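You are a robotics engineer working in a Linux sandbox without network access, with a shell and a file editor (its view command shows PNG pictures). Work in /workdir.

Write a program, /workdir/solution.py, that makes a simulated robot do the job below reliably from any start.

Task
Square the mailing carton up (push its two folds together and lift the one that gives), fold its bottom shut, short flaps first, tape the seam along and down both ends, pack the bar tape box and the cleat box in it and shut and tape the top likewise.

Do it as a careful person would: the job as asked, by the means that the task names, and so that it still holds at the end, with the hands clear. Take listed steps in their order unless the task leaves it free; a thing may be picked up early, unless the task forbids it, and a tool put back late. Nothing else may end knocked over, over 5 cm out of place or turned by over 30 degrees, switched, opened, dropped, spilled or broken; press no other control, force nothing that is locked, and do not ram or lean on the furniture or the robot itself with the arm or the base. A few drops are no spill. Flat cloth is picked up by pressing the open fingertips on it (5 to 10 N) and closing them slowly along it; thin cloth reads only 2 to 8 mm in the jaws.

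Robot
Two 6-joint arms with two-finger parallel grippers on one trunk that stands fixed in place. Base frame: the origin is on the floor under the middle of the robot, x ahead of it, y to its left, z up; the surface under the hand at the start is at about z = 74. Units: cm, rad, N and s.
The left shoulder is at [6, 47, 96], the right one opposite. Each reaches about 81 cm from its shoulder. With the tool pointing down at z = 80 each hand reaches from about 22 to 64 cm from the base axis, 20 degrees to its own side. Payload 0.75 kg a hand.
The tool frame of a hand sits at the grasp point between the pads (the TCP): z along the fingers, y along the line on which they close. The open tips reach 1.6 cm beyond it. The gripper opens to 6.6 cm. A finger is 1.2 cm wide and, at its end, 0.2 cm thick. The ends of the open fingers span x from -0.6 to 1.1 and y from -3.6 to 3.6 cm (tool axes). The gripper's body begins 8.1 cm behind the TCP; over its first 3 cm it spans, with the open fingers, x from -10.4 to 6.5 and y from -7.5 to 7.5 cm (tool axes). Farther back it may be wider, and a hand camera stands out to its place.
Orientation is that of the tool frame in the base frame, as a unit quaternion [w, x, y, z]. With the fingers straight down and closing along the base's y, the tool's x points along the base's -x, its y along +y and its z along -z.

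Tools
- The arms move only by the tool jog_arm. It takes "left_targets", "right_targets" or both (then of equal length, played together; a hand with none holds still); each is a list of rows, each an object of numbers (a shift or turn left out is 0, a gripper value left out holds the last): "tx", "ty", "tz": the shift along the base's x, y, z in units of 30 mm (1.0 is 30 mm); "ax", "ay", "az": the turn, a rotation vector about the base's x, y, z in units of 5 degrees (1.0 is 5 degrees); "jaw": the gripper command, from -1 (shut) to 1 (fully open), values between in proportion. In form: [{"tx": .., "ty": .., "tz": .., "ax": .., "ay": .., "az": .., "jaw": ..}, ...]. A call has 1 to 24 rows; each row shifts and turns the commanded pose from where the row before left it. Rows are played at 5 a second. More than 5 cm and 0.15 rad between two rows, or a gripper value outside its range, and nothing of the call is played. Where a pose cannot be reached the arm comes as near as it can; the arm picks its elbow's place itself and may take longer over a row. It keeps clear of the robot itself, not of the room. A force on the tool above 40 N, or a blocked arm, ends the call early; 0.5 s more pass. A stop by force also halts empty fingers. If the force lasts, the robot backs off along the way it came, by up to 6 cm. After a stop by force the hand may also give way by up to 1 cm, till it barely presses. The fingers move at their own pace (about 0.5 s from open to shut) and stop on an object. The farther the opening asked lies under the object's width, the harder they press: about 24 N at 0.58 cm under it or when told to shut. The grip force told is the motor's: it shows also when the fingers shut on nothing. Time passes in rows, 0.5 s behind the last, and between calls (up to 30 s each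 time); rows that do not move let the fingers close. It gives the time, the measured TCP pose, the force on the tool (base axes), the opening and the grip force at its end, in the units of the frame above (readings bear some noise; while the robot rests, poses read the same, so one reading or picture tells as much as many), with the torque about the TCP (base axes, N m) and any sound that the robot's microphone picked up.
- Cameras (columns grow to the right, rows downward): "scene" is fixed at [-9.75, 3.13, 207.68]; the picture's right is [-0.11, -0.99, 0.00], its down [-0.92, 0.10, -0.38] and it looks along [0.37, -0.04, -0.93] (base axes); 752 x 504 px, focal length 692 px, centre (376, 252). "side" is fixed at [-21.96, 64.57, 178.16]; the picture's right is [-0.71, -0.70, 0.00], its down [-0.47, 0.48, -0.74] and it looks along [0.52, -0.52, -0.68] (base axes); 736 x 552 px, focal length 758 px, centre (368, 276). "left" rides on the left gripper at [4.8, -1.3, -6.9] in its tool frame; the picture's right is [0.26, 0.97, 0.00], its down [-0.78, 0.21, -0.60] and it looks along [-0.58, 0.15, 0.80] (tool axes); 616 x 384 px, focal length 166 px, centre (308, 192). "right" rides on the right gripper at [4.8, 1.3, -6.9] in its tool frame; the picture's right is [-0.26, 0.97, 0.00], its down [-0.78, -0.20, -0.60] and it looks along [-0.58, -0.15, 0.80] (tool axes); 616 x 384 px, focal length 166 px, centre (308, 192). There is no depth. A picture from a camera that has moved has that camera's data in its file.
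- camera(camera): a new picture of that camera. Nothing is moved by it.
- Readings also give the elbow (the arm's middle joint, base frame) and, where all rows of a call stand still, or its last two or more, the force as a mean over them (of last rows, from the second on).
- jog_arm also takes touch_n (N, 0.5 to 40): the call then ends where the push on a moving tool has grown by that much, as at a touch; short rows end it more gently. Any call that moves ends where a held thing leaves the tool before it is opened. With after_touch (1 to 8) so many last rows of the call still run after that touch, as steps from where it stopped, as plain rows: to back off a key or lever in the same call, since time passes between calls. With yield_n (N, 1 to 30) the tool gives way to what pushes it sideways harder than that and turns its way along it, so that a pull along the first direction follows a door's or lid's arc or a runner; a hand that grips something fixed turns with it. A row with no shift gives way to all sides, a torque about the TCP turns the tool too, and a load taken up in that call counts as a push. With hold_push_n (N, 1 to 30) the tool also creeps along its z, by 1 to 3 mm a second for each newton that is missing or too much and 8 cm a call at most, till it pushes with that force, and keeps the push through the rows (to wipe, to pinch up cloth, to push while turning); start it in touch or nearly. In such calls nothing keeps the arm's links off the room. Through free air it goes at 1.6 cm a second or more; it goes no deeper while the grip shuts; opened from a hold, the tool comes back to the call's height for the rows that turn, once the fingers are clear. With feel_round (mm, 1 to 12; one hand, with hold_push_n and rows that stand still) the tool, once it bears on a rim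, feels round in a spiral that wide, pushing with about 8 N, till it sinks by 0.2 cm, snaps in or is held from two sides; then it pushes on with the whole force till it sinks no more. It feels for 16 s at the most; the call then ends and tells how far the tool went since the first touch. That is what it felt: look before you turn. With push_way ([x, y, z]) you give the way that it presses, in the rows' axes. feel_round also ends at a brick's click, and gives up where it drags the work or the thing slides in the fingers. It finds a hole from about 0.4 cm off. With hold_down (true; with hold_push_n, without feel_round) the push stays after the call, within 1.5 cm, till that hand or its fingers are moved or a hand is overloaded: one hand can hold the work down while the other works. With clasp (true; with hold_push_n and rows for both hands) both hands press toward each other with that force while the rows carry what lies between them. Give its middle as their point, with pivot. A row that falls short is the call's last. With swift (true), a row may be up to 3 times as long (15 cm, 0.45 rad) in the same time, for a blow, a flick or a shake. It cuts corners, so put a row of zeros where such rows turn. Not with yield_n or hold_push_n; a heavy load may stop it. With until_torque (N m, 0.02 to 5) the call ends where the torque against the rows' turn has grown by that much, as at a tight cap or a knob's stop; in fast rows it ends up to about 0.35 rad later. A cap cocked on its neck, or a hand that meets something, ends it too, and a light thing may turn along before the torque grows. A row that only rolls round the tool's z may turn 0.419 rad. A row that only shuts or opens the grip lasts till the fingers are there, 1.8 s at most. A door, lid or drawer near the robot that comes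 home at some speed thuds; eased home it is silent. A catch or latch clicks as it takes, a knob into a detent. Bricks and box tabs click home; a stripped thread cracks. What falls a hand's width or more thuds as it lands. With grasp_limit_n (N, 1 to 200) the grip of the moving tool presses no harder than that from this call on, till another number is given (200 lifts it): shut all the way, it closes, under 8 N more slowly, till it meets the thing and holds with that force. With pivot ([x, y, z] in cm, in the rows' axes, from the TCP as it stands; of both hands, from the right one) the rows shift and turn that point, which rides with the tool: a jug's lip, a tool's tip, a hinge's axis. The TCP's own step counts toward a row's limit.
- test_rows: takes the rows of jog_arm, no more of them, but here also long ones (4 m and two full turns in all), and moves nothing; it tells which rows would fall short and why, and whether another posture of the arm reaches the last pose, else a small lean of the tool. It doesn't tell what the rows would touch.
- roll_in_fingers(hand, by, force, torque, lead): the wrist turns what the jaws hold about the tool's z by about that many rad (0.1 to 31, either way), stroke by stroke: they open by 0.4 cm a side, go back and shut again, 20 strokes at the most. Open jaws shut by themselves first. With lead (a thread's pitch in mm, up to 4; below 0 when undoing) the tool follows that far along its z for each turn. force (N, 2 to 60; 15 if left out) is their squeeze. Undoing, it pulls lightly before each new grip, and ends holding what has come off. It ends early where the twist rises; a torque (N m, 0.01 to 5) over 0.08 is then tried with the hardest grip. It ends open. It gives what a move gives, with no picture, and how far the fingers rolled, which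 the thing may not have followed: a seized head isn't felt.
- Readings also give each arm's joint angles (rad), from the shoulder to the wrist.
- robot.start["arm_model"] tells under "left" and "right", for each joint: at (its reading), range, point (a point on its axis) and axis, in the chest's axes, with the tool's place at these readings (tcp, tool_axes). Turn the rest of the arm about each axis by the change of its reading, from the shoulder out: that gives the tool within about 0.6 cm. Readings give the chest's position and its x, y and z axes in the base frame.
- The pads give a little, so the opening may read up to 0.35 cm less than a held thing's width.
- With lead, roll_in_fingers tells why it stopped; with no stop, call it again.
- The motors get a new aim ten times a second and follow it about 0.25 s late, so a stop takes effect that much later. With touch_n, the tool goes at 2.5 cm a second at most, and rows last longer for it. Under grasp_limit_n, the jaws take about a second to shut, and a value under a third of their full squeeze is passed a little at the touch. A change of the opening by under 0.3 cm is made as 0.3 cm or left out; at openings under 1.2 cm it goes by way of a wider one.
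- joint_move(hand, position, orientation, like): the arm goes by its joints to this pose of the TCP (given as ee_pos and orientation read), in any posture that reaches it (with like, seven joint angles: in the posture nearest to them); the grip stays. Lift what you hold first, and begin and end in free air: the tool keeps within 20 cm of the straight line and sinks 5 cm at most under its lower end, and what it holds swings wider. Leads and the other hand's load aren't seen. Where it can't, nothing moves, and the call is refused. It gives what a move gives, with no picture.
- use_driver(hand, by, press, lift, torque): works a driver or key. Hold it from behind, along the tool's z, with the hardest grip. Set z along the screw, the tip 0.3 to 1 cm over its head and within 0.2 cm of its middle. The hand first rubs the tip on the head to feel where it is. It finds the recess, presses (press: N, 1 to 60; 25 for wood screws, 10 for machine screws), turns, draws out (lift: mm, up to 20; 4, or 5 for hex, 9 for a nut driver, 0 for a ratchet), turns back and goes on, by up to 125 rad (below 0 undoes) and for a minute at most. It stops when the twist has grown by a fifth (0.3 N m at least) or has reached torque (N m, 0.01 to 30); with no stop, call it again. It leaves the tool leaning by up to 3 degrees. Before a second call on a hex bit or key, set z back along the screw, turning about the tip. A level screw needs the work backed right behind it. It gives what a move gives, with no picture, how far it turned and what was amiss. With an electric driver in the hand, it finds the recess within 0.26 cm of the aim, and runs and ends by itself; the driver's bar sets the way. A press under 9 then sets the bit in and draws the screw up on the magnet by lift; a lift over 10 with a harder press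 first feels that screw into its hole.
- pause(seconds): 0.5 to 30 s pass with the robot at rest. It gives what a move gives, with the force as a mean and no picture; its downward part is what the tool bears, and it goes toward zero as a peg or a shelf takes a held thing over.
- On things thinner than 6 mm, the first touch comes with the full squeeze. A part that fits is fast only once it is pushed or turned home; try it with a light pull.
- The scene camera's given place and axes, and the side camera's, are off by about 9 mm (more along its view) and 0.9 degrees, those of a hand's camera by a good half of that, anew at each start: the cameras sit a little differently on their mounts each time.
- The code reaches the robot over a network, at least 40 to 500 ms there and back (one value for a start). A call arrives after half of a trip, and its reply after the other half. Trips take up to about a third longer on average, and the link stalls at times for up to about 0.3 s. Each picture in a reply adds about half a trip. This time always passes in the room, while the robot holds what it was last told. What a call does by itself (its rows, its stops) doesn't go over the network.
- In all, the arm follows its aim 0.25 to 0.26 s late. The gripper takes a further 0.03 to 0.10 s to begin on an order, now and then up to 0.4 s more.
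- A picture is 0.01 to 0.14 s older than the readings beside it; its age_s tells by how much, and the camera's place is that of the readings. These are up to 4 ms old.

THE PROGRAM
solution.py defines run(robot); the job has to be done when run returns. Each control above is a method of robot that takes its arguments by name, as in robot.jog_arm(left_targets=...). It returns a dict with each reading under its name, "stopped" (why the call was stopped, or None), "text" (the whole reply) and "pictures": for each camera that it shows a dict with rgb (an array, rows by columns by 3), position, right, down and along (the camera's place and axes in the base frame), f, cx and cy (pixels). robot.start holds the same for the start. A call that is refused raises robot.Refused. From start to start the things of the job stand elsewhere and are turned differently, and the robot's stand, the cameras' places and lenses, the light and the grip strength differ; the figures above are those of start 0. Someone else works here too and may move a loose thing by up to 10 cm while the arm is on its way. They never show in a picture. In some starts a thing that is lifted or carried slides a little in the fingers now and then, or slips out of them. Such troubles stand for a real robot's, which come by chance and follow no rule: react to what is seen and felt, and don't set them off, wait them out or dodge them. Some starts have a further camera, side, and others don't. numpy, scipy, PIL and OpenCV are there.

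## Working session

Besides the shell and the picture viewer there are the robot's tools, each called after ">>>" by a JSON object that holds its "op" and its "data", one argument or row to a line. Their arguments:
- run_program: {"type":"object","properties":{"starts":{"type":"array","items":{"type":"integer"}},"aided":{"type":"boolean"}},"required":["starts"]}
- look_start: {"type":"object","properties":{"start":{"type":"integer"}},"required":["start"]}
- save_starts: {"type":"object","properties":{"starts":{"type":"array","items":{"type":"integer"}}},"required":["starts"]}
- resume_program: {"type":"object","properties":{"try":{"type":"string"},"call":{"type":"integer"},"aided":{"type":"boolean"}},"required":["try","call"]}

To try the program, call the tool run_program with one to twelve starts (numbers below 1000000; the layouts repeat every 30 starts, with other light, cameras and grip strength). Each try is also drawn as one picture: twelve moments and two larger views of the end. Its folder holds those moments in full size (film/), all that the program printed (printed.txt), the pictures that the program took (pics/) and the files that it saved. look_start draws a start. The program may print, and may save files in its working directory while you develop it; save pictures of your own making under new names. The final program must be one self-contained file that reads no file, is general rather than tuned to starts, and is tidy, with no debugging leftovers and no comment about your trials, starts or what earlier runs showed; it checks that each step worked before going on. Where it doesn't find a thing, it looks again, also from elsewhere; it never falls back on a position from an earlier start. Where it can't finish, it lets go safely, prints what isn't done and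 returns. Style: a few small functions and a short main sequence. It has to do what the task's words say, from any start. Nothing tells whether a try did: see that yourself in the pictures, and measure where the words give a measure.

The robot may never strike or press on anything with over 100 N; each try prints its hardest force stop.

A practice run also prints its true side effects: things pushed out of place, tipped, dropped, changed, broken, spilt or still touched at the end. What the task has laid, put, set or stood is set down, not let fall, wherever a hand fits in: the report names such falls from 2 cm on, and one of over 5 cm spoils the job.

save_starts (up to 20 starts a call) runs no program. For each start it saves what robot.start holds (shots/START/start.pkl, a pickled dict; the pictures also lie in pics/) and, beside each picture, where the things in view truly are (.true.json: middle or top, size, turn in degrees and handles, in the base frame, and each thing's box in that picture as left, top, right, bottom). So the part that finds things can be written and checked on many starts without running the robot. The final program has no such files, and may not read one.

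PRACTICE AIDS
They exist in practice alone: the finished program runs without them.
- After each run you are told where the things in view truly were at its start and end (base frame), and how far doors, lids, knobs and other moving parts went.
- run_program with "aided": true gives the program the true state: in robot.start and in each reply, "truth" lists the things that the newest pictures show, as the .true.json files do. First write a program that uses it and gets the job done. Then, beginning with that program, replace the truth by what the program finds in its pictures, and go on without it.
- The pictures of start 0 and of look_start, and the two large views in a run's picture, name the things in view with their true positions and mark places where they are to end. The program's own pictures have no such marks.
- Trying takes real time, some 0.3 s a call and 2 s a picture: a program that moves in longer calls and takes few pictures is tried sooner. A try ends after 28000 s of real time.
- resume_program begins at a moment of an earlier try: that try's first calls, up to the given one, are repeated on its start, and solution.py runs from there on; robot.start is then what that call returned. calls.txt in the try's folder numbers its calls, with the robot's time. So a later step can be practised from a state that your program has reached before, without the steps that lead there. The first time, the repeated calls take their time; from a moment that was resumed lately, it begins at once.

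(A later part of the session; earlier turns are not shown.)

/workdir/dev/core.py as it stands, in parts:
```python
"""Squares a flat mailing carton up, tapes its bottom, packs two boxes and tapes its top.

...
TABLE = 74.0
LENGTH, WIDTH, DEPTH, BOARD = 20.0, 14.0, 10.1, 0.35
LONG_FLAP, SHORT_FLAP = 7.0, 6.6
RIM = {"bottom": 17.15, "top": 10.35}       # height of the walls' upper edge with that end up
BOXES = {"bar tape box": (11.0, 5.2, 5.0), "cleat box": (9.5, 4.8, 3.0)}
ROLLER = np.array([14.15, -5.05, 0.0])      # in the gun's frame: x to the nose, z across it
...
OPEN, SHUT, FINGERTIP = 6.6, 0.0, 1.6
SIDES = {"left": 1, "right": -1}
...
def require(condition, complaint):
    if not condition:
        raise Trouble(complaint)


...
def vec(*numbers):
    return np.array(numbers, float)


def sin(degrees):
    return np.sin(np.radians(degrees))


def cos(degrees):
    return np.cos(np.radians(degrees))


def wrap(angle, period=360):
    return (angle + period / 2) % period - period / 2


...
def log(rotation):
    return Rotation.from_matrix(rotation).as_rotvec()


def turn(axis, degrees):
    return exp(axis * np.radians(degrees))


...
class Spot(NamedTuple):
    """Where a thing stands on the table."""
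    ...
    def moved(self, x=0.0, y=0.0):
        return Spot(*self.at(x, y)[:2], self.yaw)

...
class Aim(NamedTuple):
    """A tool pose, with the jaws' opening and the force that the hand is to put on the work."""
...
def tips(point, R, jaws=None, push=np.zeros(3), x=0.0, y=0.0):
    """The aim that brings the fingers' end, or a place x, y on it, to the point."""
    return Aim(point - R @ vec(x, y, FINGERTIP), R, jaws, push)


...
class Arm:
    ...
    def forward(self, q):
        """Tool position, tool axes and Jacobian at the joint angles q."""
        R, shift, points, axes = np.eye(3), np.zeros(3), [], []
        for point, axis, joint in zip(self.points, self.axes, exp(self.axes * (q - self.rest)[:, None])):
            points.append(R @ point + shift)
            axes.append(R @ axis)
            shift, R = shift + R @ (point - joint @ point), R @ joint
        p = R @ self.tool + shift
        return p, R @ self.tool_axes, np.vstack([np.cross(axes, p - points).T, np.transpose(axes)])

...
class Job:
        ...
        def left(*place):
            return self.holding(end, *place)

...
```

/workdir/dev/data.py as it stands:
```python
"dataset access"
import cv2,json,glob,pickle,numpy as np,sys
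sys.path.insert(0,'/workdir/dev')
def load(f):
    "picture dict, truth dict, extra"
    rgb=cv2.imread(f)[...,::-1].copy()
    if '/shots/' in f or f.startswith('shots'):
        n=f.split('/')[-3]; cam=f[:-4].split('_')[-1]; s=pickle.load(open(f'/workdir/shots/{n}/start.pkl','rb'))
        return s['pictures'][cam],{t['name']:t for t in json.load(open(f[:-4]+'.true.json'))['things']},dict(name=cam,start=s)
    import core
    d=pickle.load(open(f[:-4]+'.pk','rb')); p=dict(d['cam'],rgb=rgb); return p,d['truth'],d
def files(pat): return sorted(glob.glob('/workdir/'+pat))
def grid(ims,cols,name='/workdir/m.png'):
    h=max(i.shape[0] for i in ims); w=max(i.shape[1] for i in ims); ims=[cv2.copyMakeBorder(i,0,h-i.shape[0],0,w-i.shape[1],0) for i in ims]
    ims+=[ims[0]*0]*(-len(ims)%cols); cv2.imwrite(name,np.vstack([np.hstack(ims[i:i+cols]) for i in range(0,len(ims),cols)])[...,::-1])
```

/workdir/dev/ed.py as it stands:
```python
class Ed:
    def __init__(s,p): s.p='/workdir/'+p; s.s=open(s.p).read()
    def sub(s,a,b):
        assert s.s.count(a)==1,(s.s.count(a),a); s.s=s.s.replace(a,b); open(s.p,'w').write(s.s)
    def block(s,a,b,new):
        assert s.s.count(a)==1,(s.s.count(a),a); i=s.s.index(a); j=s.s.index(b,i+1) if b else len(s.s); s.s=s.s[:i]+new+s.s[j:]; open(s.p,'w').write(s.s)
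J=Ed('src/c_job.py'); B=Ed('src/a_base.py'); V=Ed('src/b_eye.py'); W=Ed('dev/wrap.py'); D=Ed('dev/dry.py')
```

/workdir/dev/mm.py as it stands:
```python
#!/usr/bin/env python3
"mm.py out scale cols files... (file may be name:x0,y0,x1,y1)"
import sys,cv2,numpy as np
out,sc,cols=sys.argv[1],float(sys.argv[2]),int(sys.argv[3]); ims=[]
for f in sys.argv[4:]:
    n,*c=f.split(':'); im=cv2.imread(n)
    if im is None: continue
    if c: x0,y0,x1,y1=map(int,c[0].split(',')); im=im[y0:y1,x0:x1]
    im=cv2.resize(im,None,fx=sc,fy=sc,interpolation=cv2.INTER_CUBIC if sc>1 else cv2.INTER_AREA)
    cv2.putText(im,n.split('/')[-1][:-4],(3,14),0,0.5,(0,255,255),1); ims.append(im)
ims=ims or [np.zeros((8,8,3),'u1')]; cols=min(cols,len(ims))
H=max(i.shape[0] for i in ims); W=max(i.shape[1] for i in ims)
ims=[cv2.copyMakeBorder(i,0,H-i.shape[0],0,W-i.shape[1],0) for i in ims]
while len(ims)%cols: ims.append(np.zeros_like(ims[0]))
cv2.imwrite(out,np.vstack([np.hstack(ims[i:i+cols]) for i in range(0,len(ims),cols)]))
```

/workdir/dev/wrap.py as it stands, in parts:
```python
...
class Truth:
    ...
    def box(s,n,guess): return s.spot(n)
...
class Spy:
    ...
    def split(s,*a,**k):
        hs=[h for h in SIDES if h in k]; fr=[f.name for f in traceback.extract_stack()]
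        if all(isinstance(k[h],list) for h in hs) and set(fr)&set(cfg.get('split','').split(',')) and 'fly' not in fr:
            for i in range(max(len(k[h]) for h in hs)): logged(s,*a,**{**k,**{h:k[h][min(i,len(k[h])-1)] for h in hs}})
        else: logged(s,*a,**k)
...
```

View /workdir/m.png

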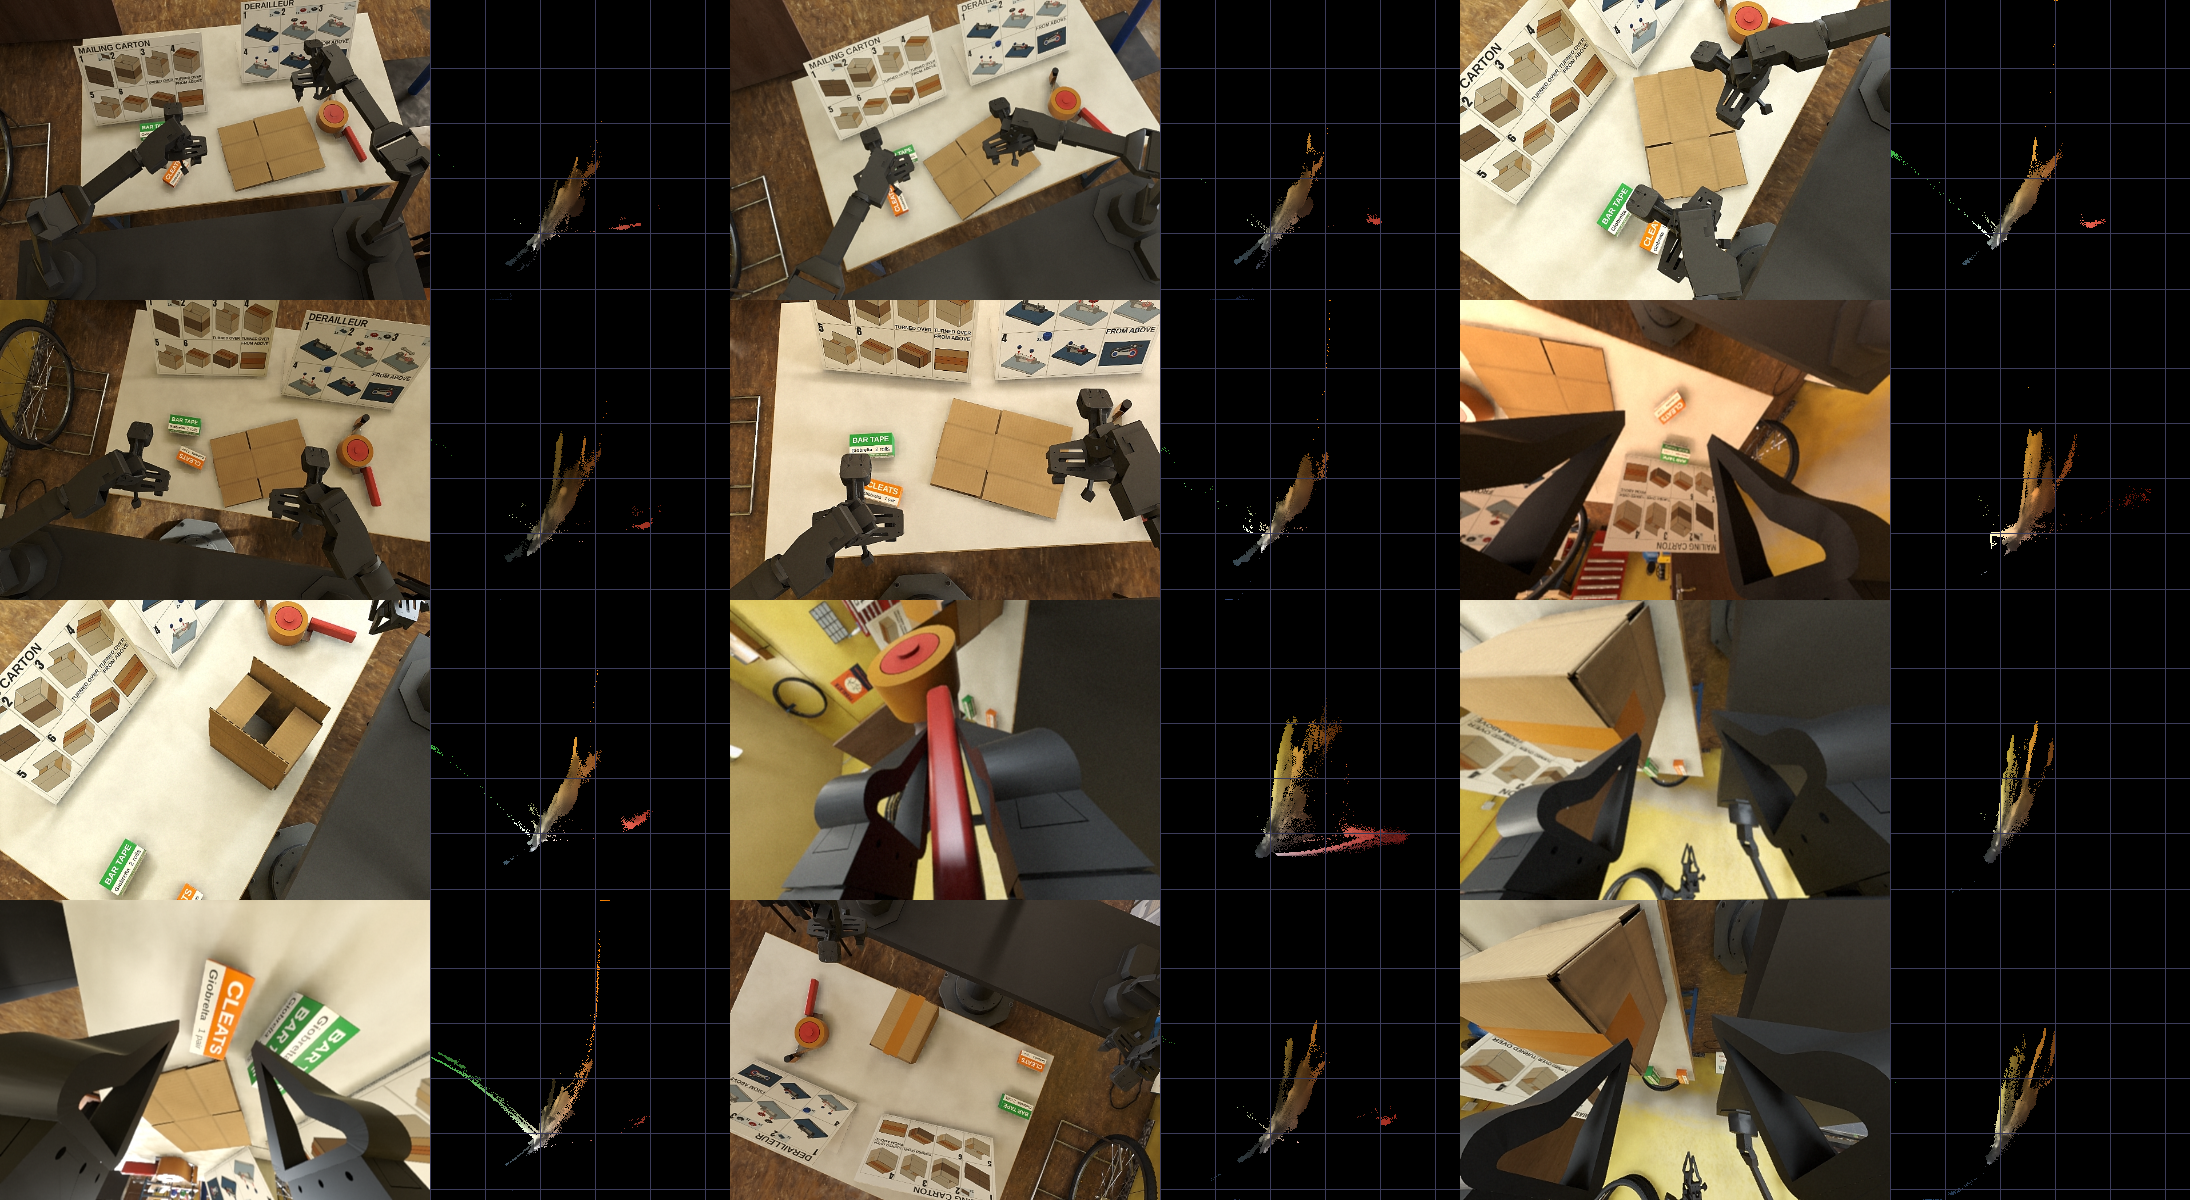

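```bash
cd /workdir && ls runs/*/*held_gun_left.png; d=runs/093_start9; python3 dev/mm.py m.png 2.2 4 $d/014_box.png:250,50,530,250 $d/034_box.png:60,0,340,200 $d/145_gun.png:120,0,400,230 $d/006_tips_scene.png:330,250,550,450 $(ls runs/093_start5/*box.png | sed -n 2p):200,30,480,230 $(ls runs/093_start13/*box.png | sed -n 4p):200,30,480,230 $d/003_survey_scene.png:420,0,640,100 $(ls runs/*/*held_gun_left.png | tail -1):170,0,450,230
```

```text
runs/077_start1/211_held_gun_left.png
runs/077_start1/216_held_gun_left.png
runs/077_start1/220_held_gun_left.png
runs/078_start1/212_held_gun_left.png
runs/078_start1/217_held_gun_left.png
runs/079_start2/159_held_gun_left.png
runs/079_start2/166_held_gun_left.png
```

View /workdir/m.png

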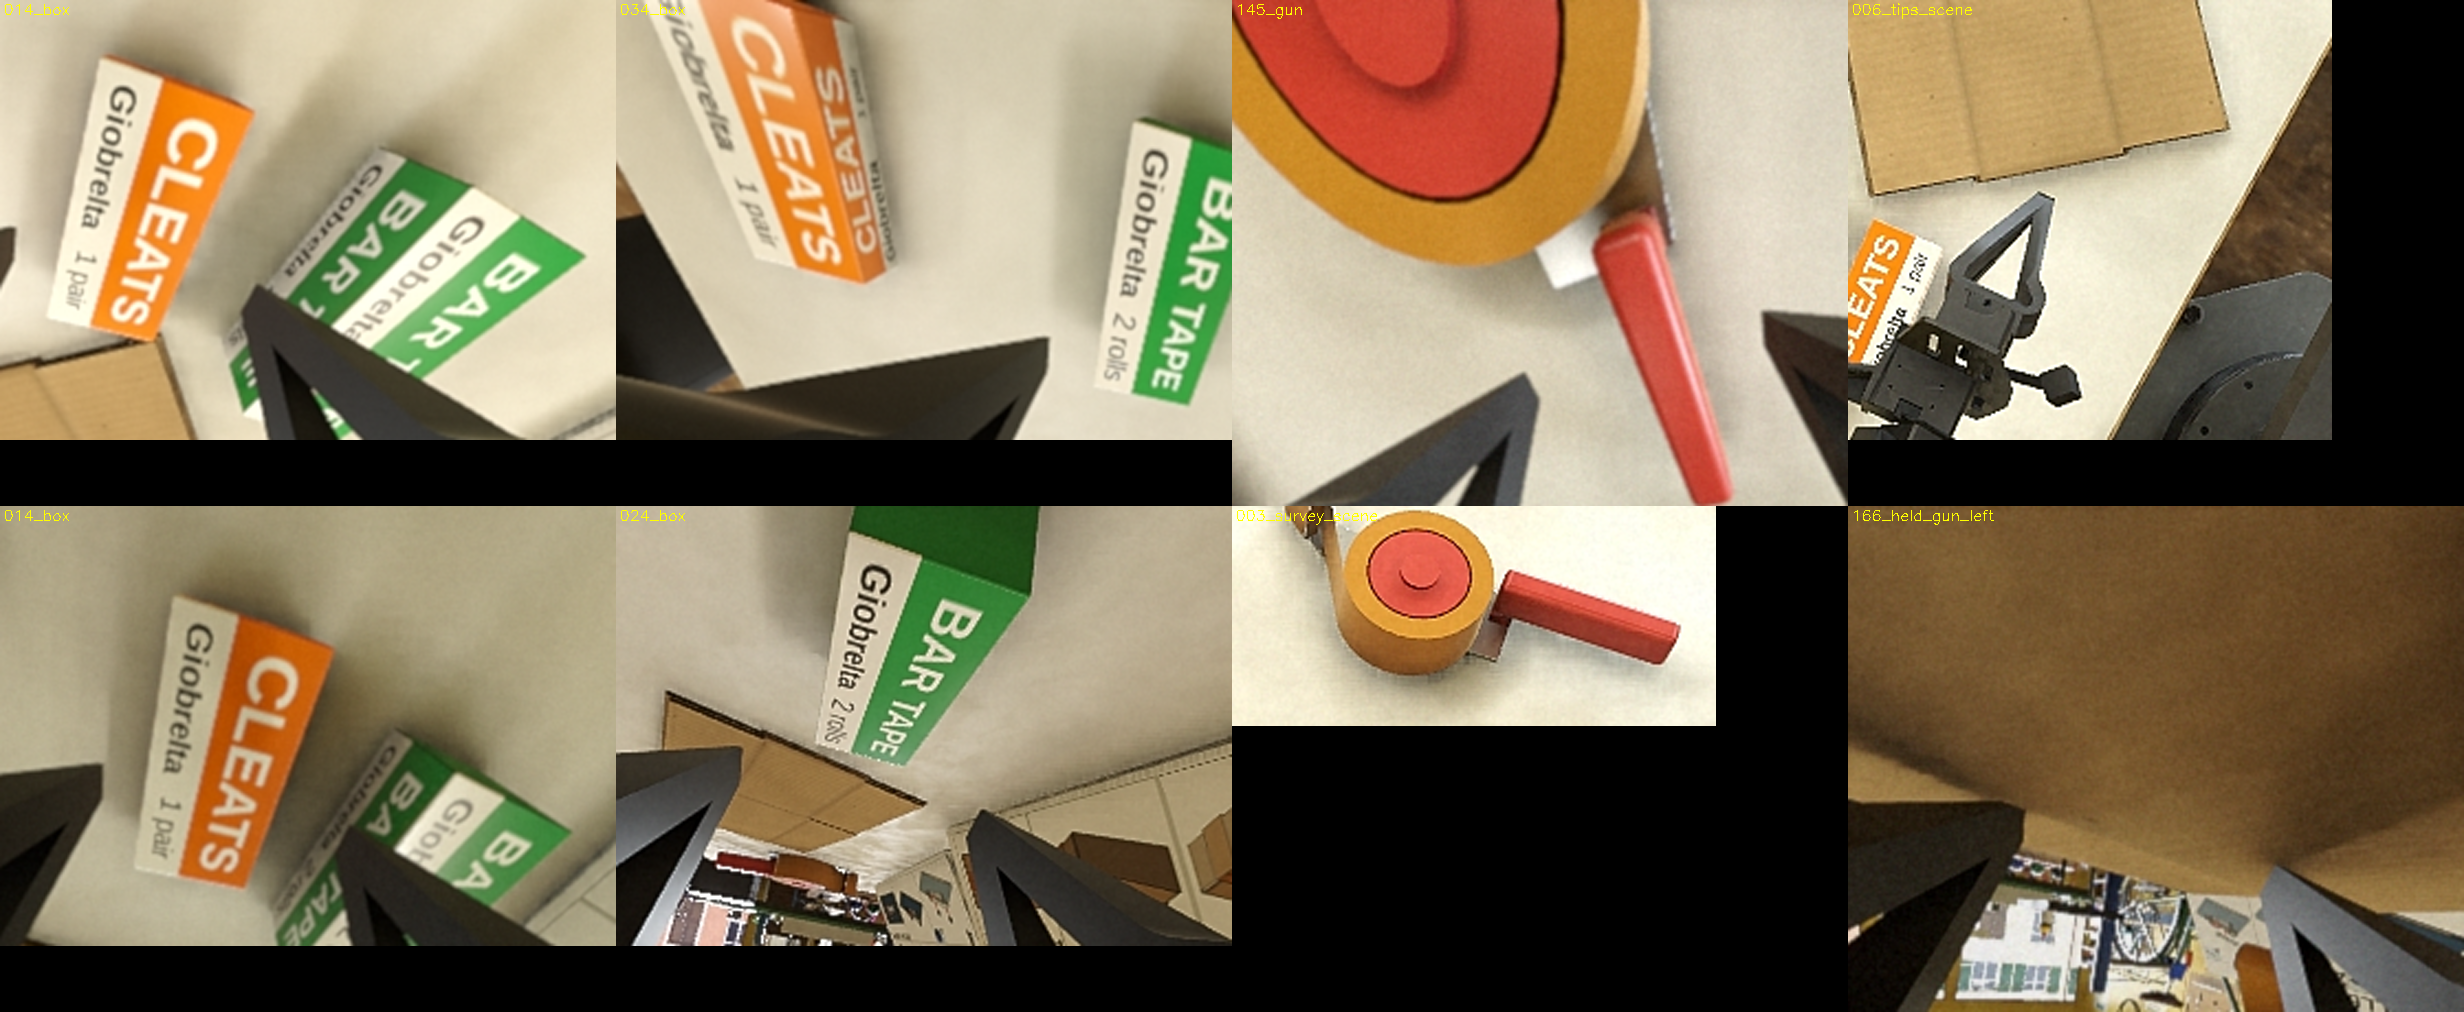

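```bash
cd /workdir && cat > src/b_eye.py <<'E'


# ---------------------------------------------------------------- shapes: lists of (material, corners of a convex part)

def block(xs, ys, zs):
    return np.array([(x, y, z) for x in xs for y in ys for z in zs], float)


def drum(x, y, radius, zs):
    return np.array([(x + radius * cos(a), y + radius * sin(a), z) for a in range(0, 360, 12) for z in zs])


def placed(shape, axes, origin):
    return [(material, corners @ axes.T + origin) for material, corners in shape]


def box_shape(name):
    """A coloured band and a printed label share the top and the long sides; the ends are coloured."""
    (length, width, height), colour = BOXES[name], name
    xs, ys, band = (-length / 2, length / 2), (-width / 2, width / 2), 0.43
    shape = [(colour, block(xs, (width * (band - 0.5), width / 2), [height])),
             ("print", block(xs, (-width / 2, width * (band - 0.5)), [height]))]
    for x, y in zip(xs, ys):
        shape += [(colour, block([x], ys, (0, height))), (colour, block(xs, [y], (band * height, height))),
                  ("print", block(xs, [y], (0, band * height)))]
    return shape


def gun_shape(handle_end=-15.35):
    return [("tape", drum(3.5, 0.9, 5.3, (-2.4, 2.4))), ("red", drum(3.5, 0.9, 3.75, [2.5])),
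            ("red", block((handle_end, -2.5), (-2.8, -0.66), (-1.5, 1.5)))]


def lying_shape(angle):
    """The carton on its front wall, with the short walls raised by the angle."""
    x, z = WIDTH * cos(angle), (WIDTH + BOARD) * sin(angle) + BOARD
    corners = [(-OUTSIDE[0], 0), (OUTSIDE[0], 0), (OUTSIDE[0] + x, z), (x - OUTSIDE[0], z)]
    return [("card", np.array([(x, side * (DEPTH / 2 + flap), z) for x, z in (corners[i], corners[i - 3])
                               for side in (-1, 1)])) for i, flap in enumerate((LONG_FLAP, SHORT_FLAP) * 2)]


def standing_shape(end, long_flaps, short_flaps):
    """The standing carton, with the flaps upright that are still open."""
    xs, ys, rim = (-OUTSIDE[0], OUTSIDE[0]), (-OUTSIDE[1], OUTSIDE[1]), RIM[end]
    shape = [("card", block(xs, ys, (0, rim + 0.2)))]
    shape += [("card", block((-LENGTH / 2, LENGTH / 2), [y], (rim, rim + LONG_FLAP))) for y in ys if long_flaps]
    return shape + [("card", block([x], (-6.6, 6.6), (rim, rim + SHORT_FLAP))) for x in xs if short_flaps]


# ---------------------------------------------------------------- seeing

def ramp(value, low, high):
    return np.clip((value - low) / (high - low), 0, 1)


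def blur(image, pixels):
    return cv2.GaussianBlur(image, (0, 0), pixels)


def search(score, guess, spread, first=200):
    """The parameters around the guess with the best score, by the cross-entropy method."""
    random, spread = np.random.default_rng(0), np.array(spread, float)

    def ranked(steps):
        values = np.array([score(guess + spread * step) - 3 * step @ step for step in steps])
        return steps[np.argsort(-values)], values.max()

    found = []
    for mean in ranked(random.uniform(-1, 1, (first, len(spread))))[0][:1 + first // 600]:
        scatter = np.eye(len(spread)) * first ** (-2 / len(spread))
        for _ in range(6 + 3 * len(spread)):
            steps, value = ranked(random.multivariate_normal(mean, scatter, 40))
            scatter = 0.4 * scatter + 0.6 * (steps[:8] - mean).T @ (steps[:8] - mean) / 8
            mean = steps[:8].mean(axis=0)
        found.append((value, tuple(guess + spread * mean)))
    return vec(*max(found)[1])


class View:
    """A picture, as maps of how much each pixel speaks for each material."""

    def __init__(self, picture, offset=0.0):
        self.position, self.f = vec(*picture["position"]), picture["f"]
        self.axes = np.array([picture[key] for key in ("right", "down", "along")])
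        self.centre = vec(picture["cx"], picture["cy"]) - 0.5 + offset
        levels = np.log(blur(picture["rgb"].astype(np.float32), 0.7) + 6)
        levels -= self.table_colour(levels)
        self.light = light = levels.max(axis=2)
        self.redness, self.yellowness = red, yellow = levels[..., 0] - levels[..., 1], levels[..., 1] - levels[..., 2]
        lit, warmth = ramp(light, -2.0, -1.6), red + yellow
        self.pale = pale = ramp(warmth, 0.36, 0.2) * ramp(yellow, -0.14, -0.08) * ramp(light, -0.85, -0.6) * ramp(red, -0.15, -0.08)
        self.card = card = ramp(warmth, 0.2, 0.36) * lit
        reddish = ramp(red - yellow, 0.15, 0.35) * ramp(red, 0.25, 0.4)
        tape = ramp(yellow, 0.45, 0.65) * ramp(red, 0.1, 0.2) * (1 - reddish)
        orange, green = ramp(red, 0.28, 0.42) * ramp(yellow, 0.2, 0.4), ramp(red, -0.08, -0.2) * ramp(yellow, 0, 0.1)
        ink = cv2.morphologyEx(light, cv2.MORPH_BLACKHAT, np.ones((5, 5)))
        self.evidence = {"card": card * ramp(blur(pale, 5), 0.02, 0.1) - pale,
                         "red": reddish - 0.5 * (1 - reddish) * ramp(light, -1.3, -0.9),
                         "tape": tape - 0.5 * (1 - tape) * ramp(light, -1.3, -0.9),
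                         "cleat box": orange - 0.4 * pale, "bar tape box": green - 0.4 * (pale + card),
                         "print": ramp(blur(ink * (1 - orange) * (1 - green), 2), 0.02, 0.1) * 0.5 - 0.5 * (orange + green)}

    def table_colour(self, levels):
        """The colour of the bare table: of all that lies on it or hides it, it has the most blue."""
        colours = self.sample(levels, block(range(32, 56), range(-62, 34), [TABLE]))
        require(len(colours) > 50, "the table is not in the picture")
        return np.median(colours[colours[:, 2] >= np.percentile(colours[:, 2], 80)], axis=0)

    def project(self, points):
        rays = (points - self.position) @ self.axes.T
        return self.centre + self.f * rays[..., :2] / np.maximum(rays[..., 2:], 0.5)

    def sample(self, image, points):
        """The image's values at those of the points that are in the picture."""
        pixels = np.rint(self.project(points)).astype(int)
        columns, rows = pixels[((pixels >= 0) & (pixels < image.shape[1::-1])).all(axis=1)].T
        return image[rows, columns]

    def agreement(self, shape):
        """The evidence for a shape summed over its pixels, and how many these are."""
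        shape = sorted(shape, key=lambda part: -np.linalg.norm(part[1].mean(axis=0) - self.position))
        outlines = [np.clip(self.project(corners), -2000, 2000) for _, corners in shape]
        low = np.maximum(np.vstack(outlines).min(axis=0), 0).astype(int)
        high = np.minimum(np.vstack(outlines).max(axis=0) + 2, self.light.shape[::-1]).astype(int)
        if (high <= low).any():
            return 0.0, 0
        materials = sorted({material for material, _ in shape})
        labels = np.zeros((high - low)[::-1], np.uint8)
        for (material, _), outline in zip(shape, outlines):
            hull = cv2.convexHull(np.rint(8 * (outline - low)).astype(np.int32))
            cv2.fillConvexPoly(labels, hull, 1 + materials.index(material), shift=3)
        window = np.s_[low[1]:high[1], low[0]:high[0]]
        total = sum(self.evidence[material][window][labels == 1 + i].sum() for i, material in enumerate(materials))
        return total, np.count_nonzero(labels)

    def fit(self, shape, guess, spread, first=200):
        """The parameters for which a shape agrees best with the picture."""
        return search(lambda values: self.agreement(shape(*values))[0], vec(*guess), spread, first)


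def at_spot(shape, x, y, yaw, z=0.0):
    return placed(shape, turn(Z, yaw), vec(x, y, TABLE + z))


class Eye:
    def __init__(self, robot):
        self.robot = robot
E
PYTHONPATH=dev python3 - <<'E'
from ed import *
B.sub('''LONG_FLAP, SHORT_FLAP = 7.0, 6.6
''','''LONG_FLAP, SHORT_FLAP = 7.0, 6.6
OUTSIDE = (10.35, 7.3)                      # from the carton's middle to its outer faces
''')
E
dev/build; cat > dev/t1.py <<'E'
from data import *
from core import *
import time
def paint(v):
    e=v.evidence; im=np.zeros(v.light.shape+(3,))
    for m,c in((v.pale,(200,200,200)),(np.maximum(e['card'],0),(120,80,0)),(v.card,(60,40,20))): im+=m[...,None]*c
    for k,c in(('tape',(255,255,0)),('cleat box',(255,0,255)),('red',(255,0,0)),('bar tape box',(0,255,0))):
        a=np.maximum(e[k],0)[...,None]; im=im*(1-a)+a*c
    return np.clip(im,0,255).astype(np.uint8)
if __name__=='__main__':
    fs=[files(f'shots/{n}/pics/*scene.png')[0] for n in(0,11,14)]+[files('shots/0/pics/*left.png')[0],'runs/093_start9/133_standing.png','runs/102_start9/w224.png','runs/102_start9/i_bottom_near.png','runs/093_start9/014_box.png',files('runs/072*/221_shut.png')[0],files('runs/072*/i_near.png')[0],'runs/102_start9/w181.png',files('runs/096*/283_standing.png')[0]]
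    o=[]
    for f in fs:
        try:
            p=load(f)[0]; o.append(cv2.resize(paint(View(p)),(560,370),interpolation=cv2.INTER_AREA))
        except Exception as e: print(f,e)
    grid(o,4)
    for f in files('runs/079_start0/*box.png'):
        p=load(f)[0]; v=View(p); print(np.round(-np.diff(v.table_colour(np.log(p['rgb']+6.))),2),end=' ')
E
python3 dev/t1.py
```

```text
[0.2  0.26] [0.21 0.26] [0.21 0.24] [0.2  0.24] [0.21 0.24] [0.19 0.23] 
```

View /workdir/m.png

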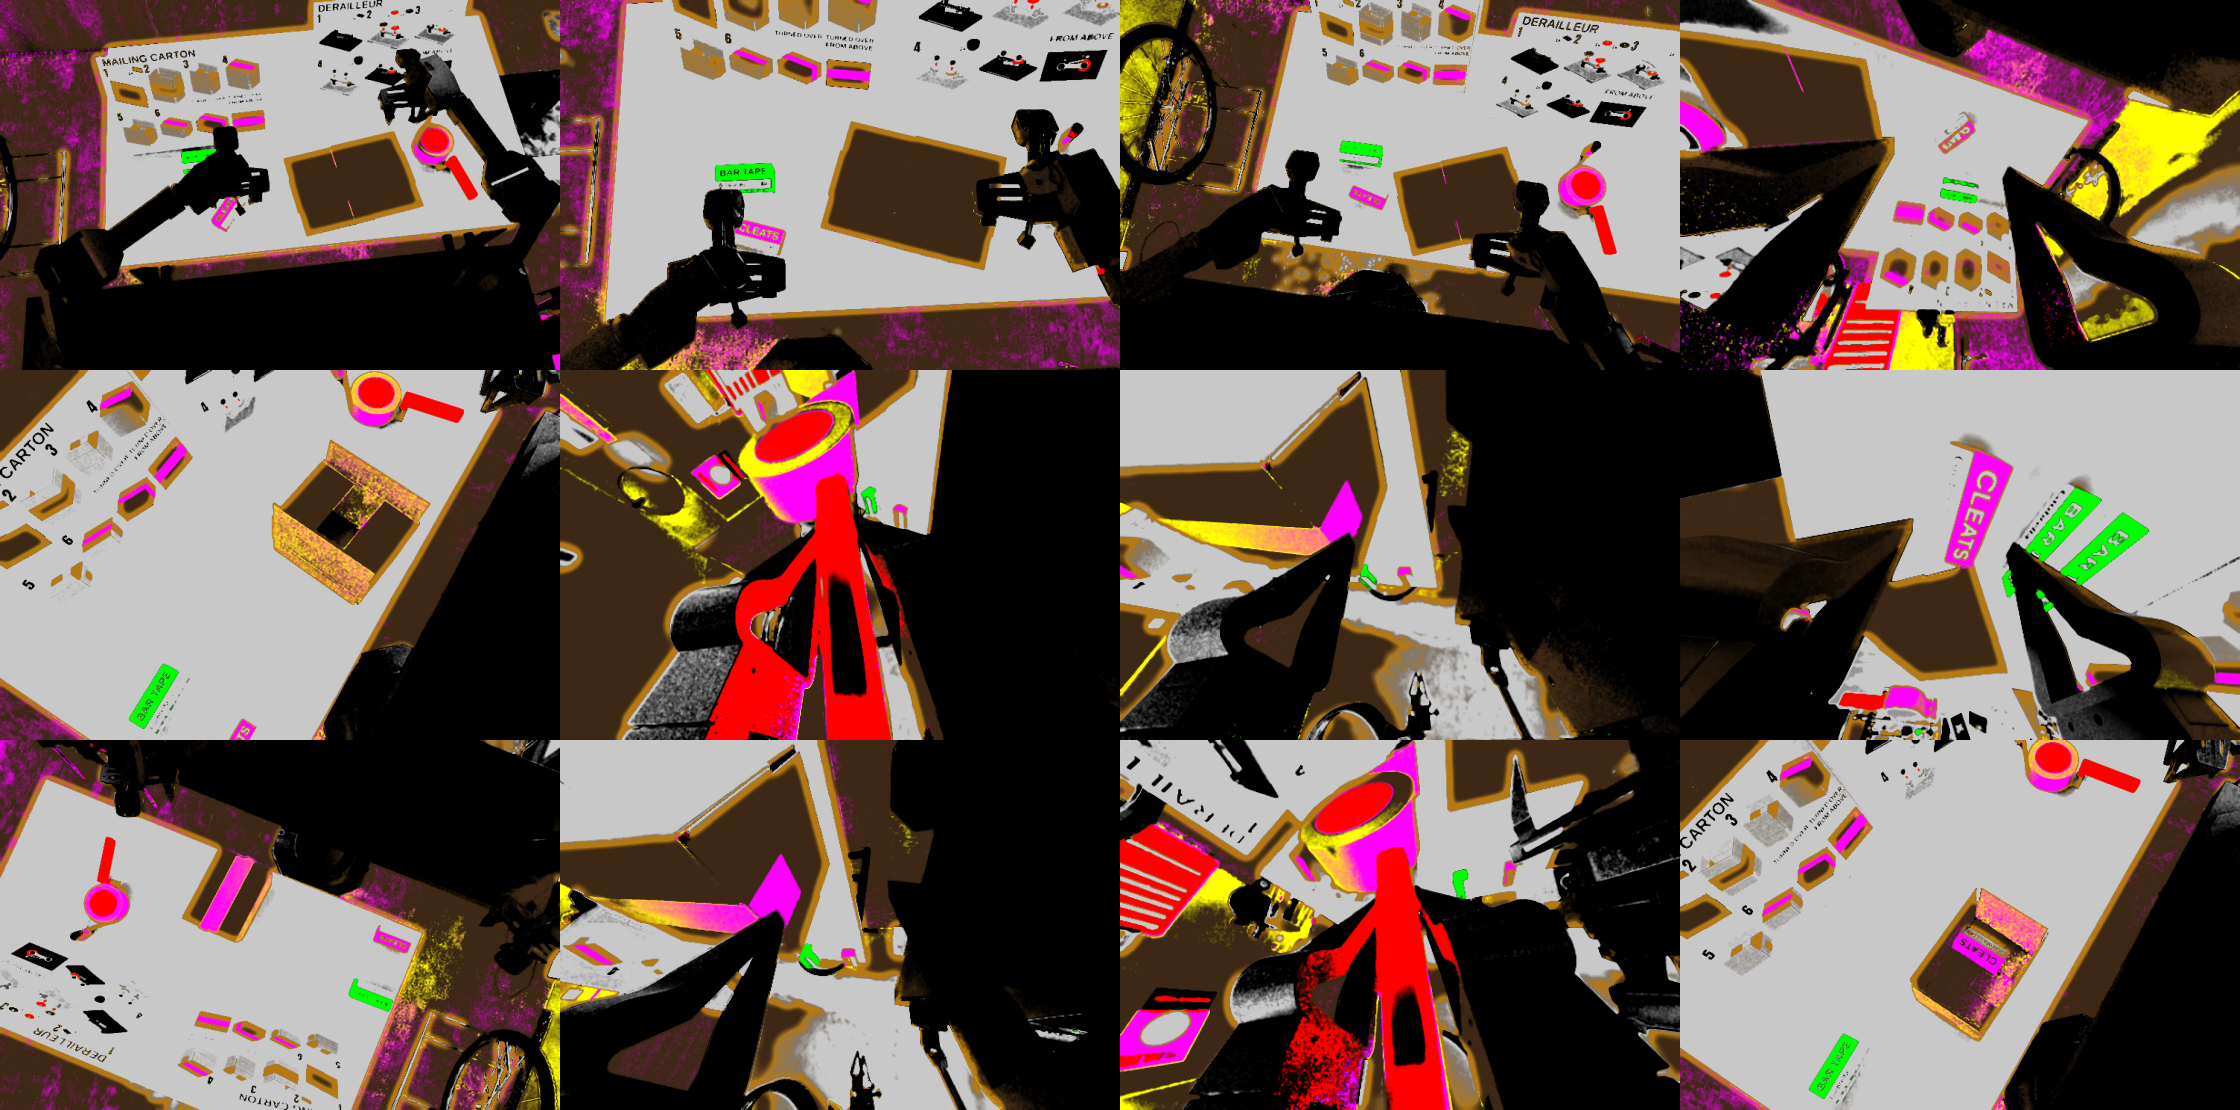

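```bash
cd /workdir && PYTHONPATH=dev python3 - <<'E'
from ed import *
V.sub('''        reddish = ramp(red - yellow, 0.15, 0.35) * ramp(red, 0.25, 0.4)
''','''        reddish = ramp(red - yellow, 0.15, 0.35) * ramp(red, 0.25, 0.4) * ramp(light, -1.2, -0.8)
''')
V.sub('''        orange, green = ramp(red, 0.28, 0.42) * ramp(yellow, 0.2, 0.4), ramp(red, -0.08, -0.2) * ramp(yellow, 0, 0.1)
''','''        orange = ramp(red, 0.28, 0.42) * ramp(yellow, 0.2, 0.4) * ramp(light, -0.9, -0.5)
        green = ramp(red, -0.08, -0.2) * ramp(yellow, 0, 0.1)
''')
V.block('''class Eye:''',None,'''class Eye:
    """Finds things in new pictures."""

    def __init__(self, robot):
        self.robot = robot
        self.offsets = []

    def look(self, camera="scene"):
        offset = np.median(self.offsets, axis=0) if self.offsets and camera == "scene" else 0
        return View(self.robot.camera(camera=camera)["pictures"][camera], offset)

    def calibrate(self, hands):
        """Notes how far from their reckoned places the scene camera shows the shut fingers' tips."""
        view = View(self.robot.camera(camera="scene")["pictures"]["scene"])
        dark = (view.light < -0.6) & (view.redness + view.yellowness < 0.25)
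        dark = cv2.morphologyEx(dark.astype(np.uint8), cv2.MORPH_OPEN, np.ones((2, 2)))
        count, labels, stats, _ = cv2.connectedComponentsWithStats(dark)
        pixels = np.argwhere((stats[labels, cv2.CC_STAT_AREA] > 600) & (labels > 0))[:, ::-1] - 0.5
        for hand in hands:
            tip, behind = view.project(hand.p + np.outer((FINGERTIP, FINGERTIP - 1), hand.R[:, 2]))
            centimetre = np.linalg.norm(tip - behind)
            near = pixels[np.linalg.norm(pixels - tip, axis=1) < 6 * centimetre] - tip
            if len(near):
                ahead = near @ (tip - behind) / centimetre ** 2
                self.offsets.append(near[ahead > ahead.max() - 0.4].mean(axis=0) + 0.2 * (tip - behind))

    def table_front(self):
        """The x of the table's front edge."""
        view, xs = self.look(), np.arange(10, 40, 0.5)
        bare = vec(*(np.mean(np.r_[0, view.sample(view.pale, block([x], range(-45, 30), [TABLE]))]) for x in xs))
        return xs[np.argmax(np.minimum.accumulate(bare[::-1])[::-1] > 0.5 * bare[-10:].min())]

    def find(self, camera, shape, guess, spread, first=600):
        """The spot of a rigid shape on the table, and how well it agrees with the picture."""
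        view = self.look(camera)
        values = view.fit(lambda *values: at_spot(shape, *values), (*guess, 0), (*spread, 0.5), first)
        total, area = view.agreement(at_spot(shape, *values))
        return Spot(*values[:3]), total / max(area, 1), area
''')
E
dev/build; cat > dev/ev.py <<'E'
"offline evaluation helpers"
from data import *
import core,time
from core import *
np.set_printoptions(precision=2,suppress=True,linewidth=200)
class Fake:
    def __init__(s,p): s.p=p; s.Refused=Exception
    def camera(s,camera): return {'pictures':{camera:s.p}}
def overlay(p,v,shape,size=300,text='',pad=25,color=(0,0,255)):
    P=np.clip(np.vstack([v.project(c) for _,c in shape]),0,p['rgb'].shape[1::-1]); lo,hi=P.min(0)-pad,P.max(0)+pad; c=(lo+hi)/2; k=size/max(hi-lo); M=np.array([[k,0,size/2-k*c[0]],[0,k,size/2-k*c[1]]])
    im=cv2.warpAffine(p['rgb'],M,(size,size),flags=cv2.INTER_CUBIC)
    for _,q in shape: cv2.polylines(im,[cv2.convexHull(np.rint(8*(np.clip(v.project(q),-999,1999)@M[:,:2].T+M[:,2])).astype(np.int32))],True,color,1,cv2.LINE_AA,3)
    cv2.putText(im,text,(2,12),0,.42,(255,0,255),1); return im
def spot(t): return Spot(*t['centre'][:2],t['yaw'])
def err(a,b,period=360): return np.r_[a[0]-b[0],a[1]-b[1],wrap(a[2]-b[2],period)]
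def calibrated(run):
    e=Eye(None)
    for f in files(f'runs/{run}/*tips_scene.png'):
        p,T,d=load(f); e.robot=Fake(p); e.calibrate([Aim(*d['poses'][h]) for h in SIDES])
    return e
E
cat > dev/t1.py <<'E'
from ev import *
runs=sorted({f.split('/')[-2] for f in files('runs/*/*tips_scene.png')}); o=[]
for r in runs:
    e=calibrated(r); p,T,d=load(files(f'runs/{r}/*survey_scene.png')[0]); e.robot=Fake(p); t=time.time()
    s,q,a=e.find('scene',placed(lying_shape(2),np.eye(3),-7*X),(44,-20,-75),(14,20,90),1200); v=e.look()
    print(r,np.array(e.offsets).round(1).tolist(),'flat',err(s,spot(T['mailing carton']).moved(7),180),'%.2f'%q,'front',e.table_front(),'t %.1f'%(time.time()-t))
    o.append(overlay(p,v,at_spot(placed(lying_shape(2),np.eye(3),-7*X),*s),text=r))
grid(o,5)
E
python3 dev/t1.py
```

```text
079_start0 [[-1.6, 3.4], [1.8, -7.3], [-0.5, 3.7], [1.8, -8.0]] flat [0.32 0.86 0.38] 0.16 front 25.5 t 0.6
079_start2 [[7.9, 13.9], [6.3, 9.1], [7.0, 8.8]] flat [ 1.03 -0.62 -0.14] 0.15 front 26.5 t 0.7
079_start9 [[-12.4, 0.8], [-6.3, -16.8], [-11.3, 0.2], [-9.9, -14.2]] flat [-0.38 -0.66 -0.44] 0.13 front 25.0 t 0.7
085_start13 [[5.7, 17.2], [1.0, 15.6], [4.0, 16.4], [3.1, 14.9]] flat [ 2.26 -0.73  1.07] 0.16 front 32.5 t 0.6
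085_start20 [[-1.7, 6.3], [-8.5, -23.3], [-3.5, 3.6], [-8.4, -22.5]] flat [0.01 0.83 0.56] 0.13 front 30.0 t 0.7
085_start5 [[-1.5, 10.1], [-10.3, 5.0], [-3.1, 7.2], [-9.0, 5.6]] flat [ 0.48 -0.3  -1.46] 0.17 front 25.5 t 0.7
093_start13 [[4.8, 16.7], [1.6, 15.0], [4.0, 16.3], [3.7, 15.1]] flat [ 2.26 -0.71  1.26] 0.16 front 32.5 t 0.7
093_start5 [[-1.3, 10.1], [-10.7, 4.8], [-2.8, 7.7], [-9.5, -3.9]] flat [ 0.49 -0.2  -1.48] 0.16 front 25.5 t 0.7
093_start9 [[-12.8, 1.2], [-6.4, -16.9], [-10.8, -0.2], [-9.4, -13.9]] flat [-0.35 -0.58 -0.42] 0.13 front 25.0 t 0.7
```

View /workdir/m.png

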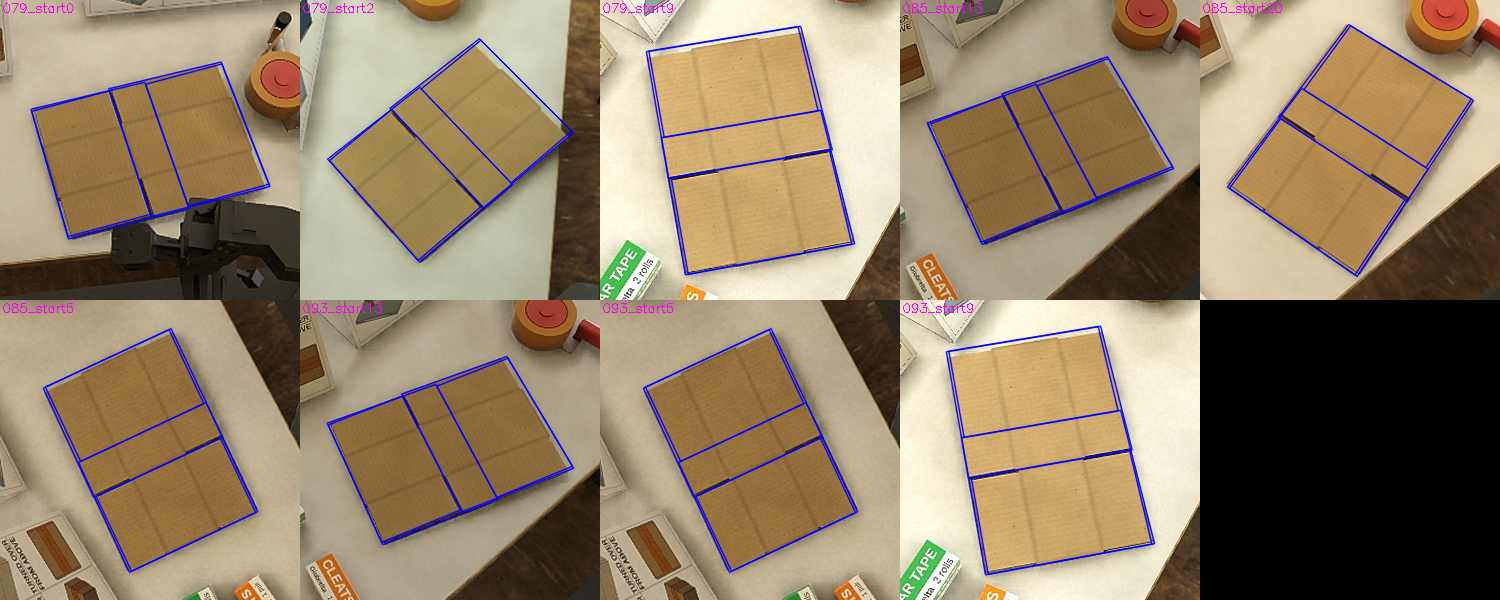

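```bash
cd /workdir && cat > dev/t1.py <<'E'
from ev import *
o=[]
for r in ['079_start0','079_start2','093_start9','093_start13','085_start20','093_start5']:
    for f in files(f'runs/{r}/*tips_scene.png'):
        p,T,d=load(f); v=View(p)
        for h in SIDES:
            e=Eye(Fake(p)); a=Aim(*d['poses'][h]); e.calibrate([a]); tip=v.project(a.p+FINGERTIP*a.R[:,2])
            im=cv2.resize(cv2.getRectSubPix(p['rgb'],(100,100),tuple(tip)),None,fx=2.5,fy=2.5,interpolation=cv2.INTER_CUBIC)
            cv2.drawMarker(im,(125,125),(0,0,255),0,10)
            for q in e.offsets: cv2.drawMarker(im,tuple((125+2.5*q).astype(int)),(255,0,0),0,10)
            cv2.putText(im,r+' '+h,(2,12),0,.45,(255,0,255)); o.append(im)
grid(o,8)
E
python3 dev/t1.py
```

```text
(no output)
```

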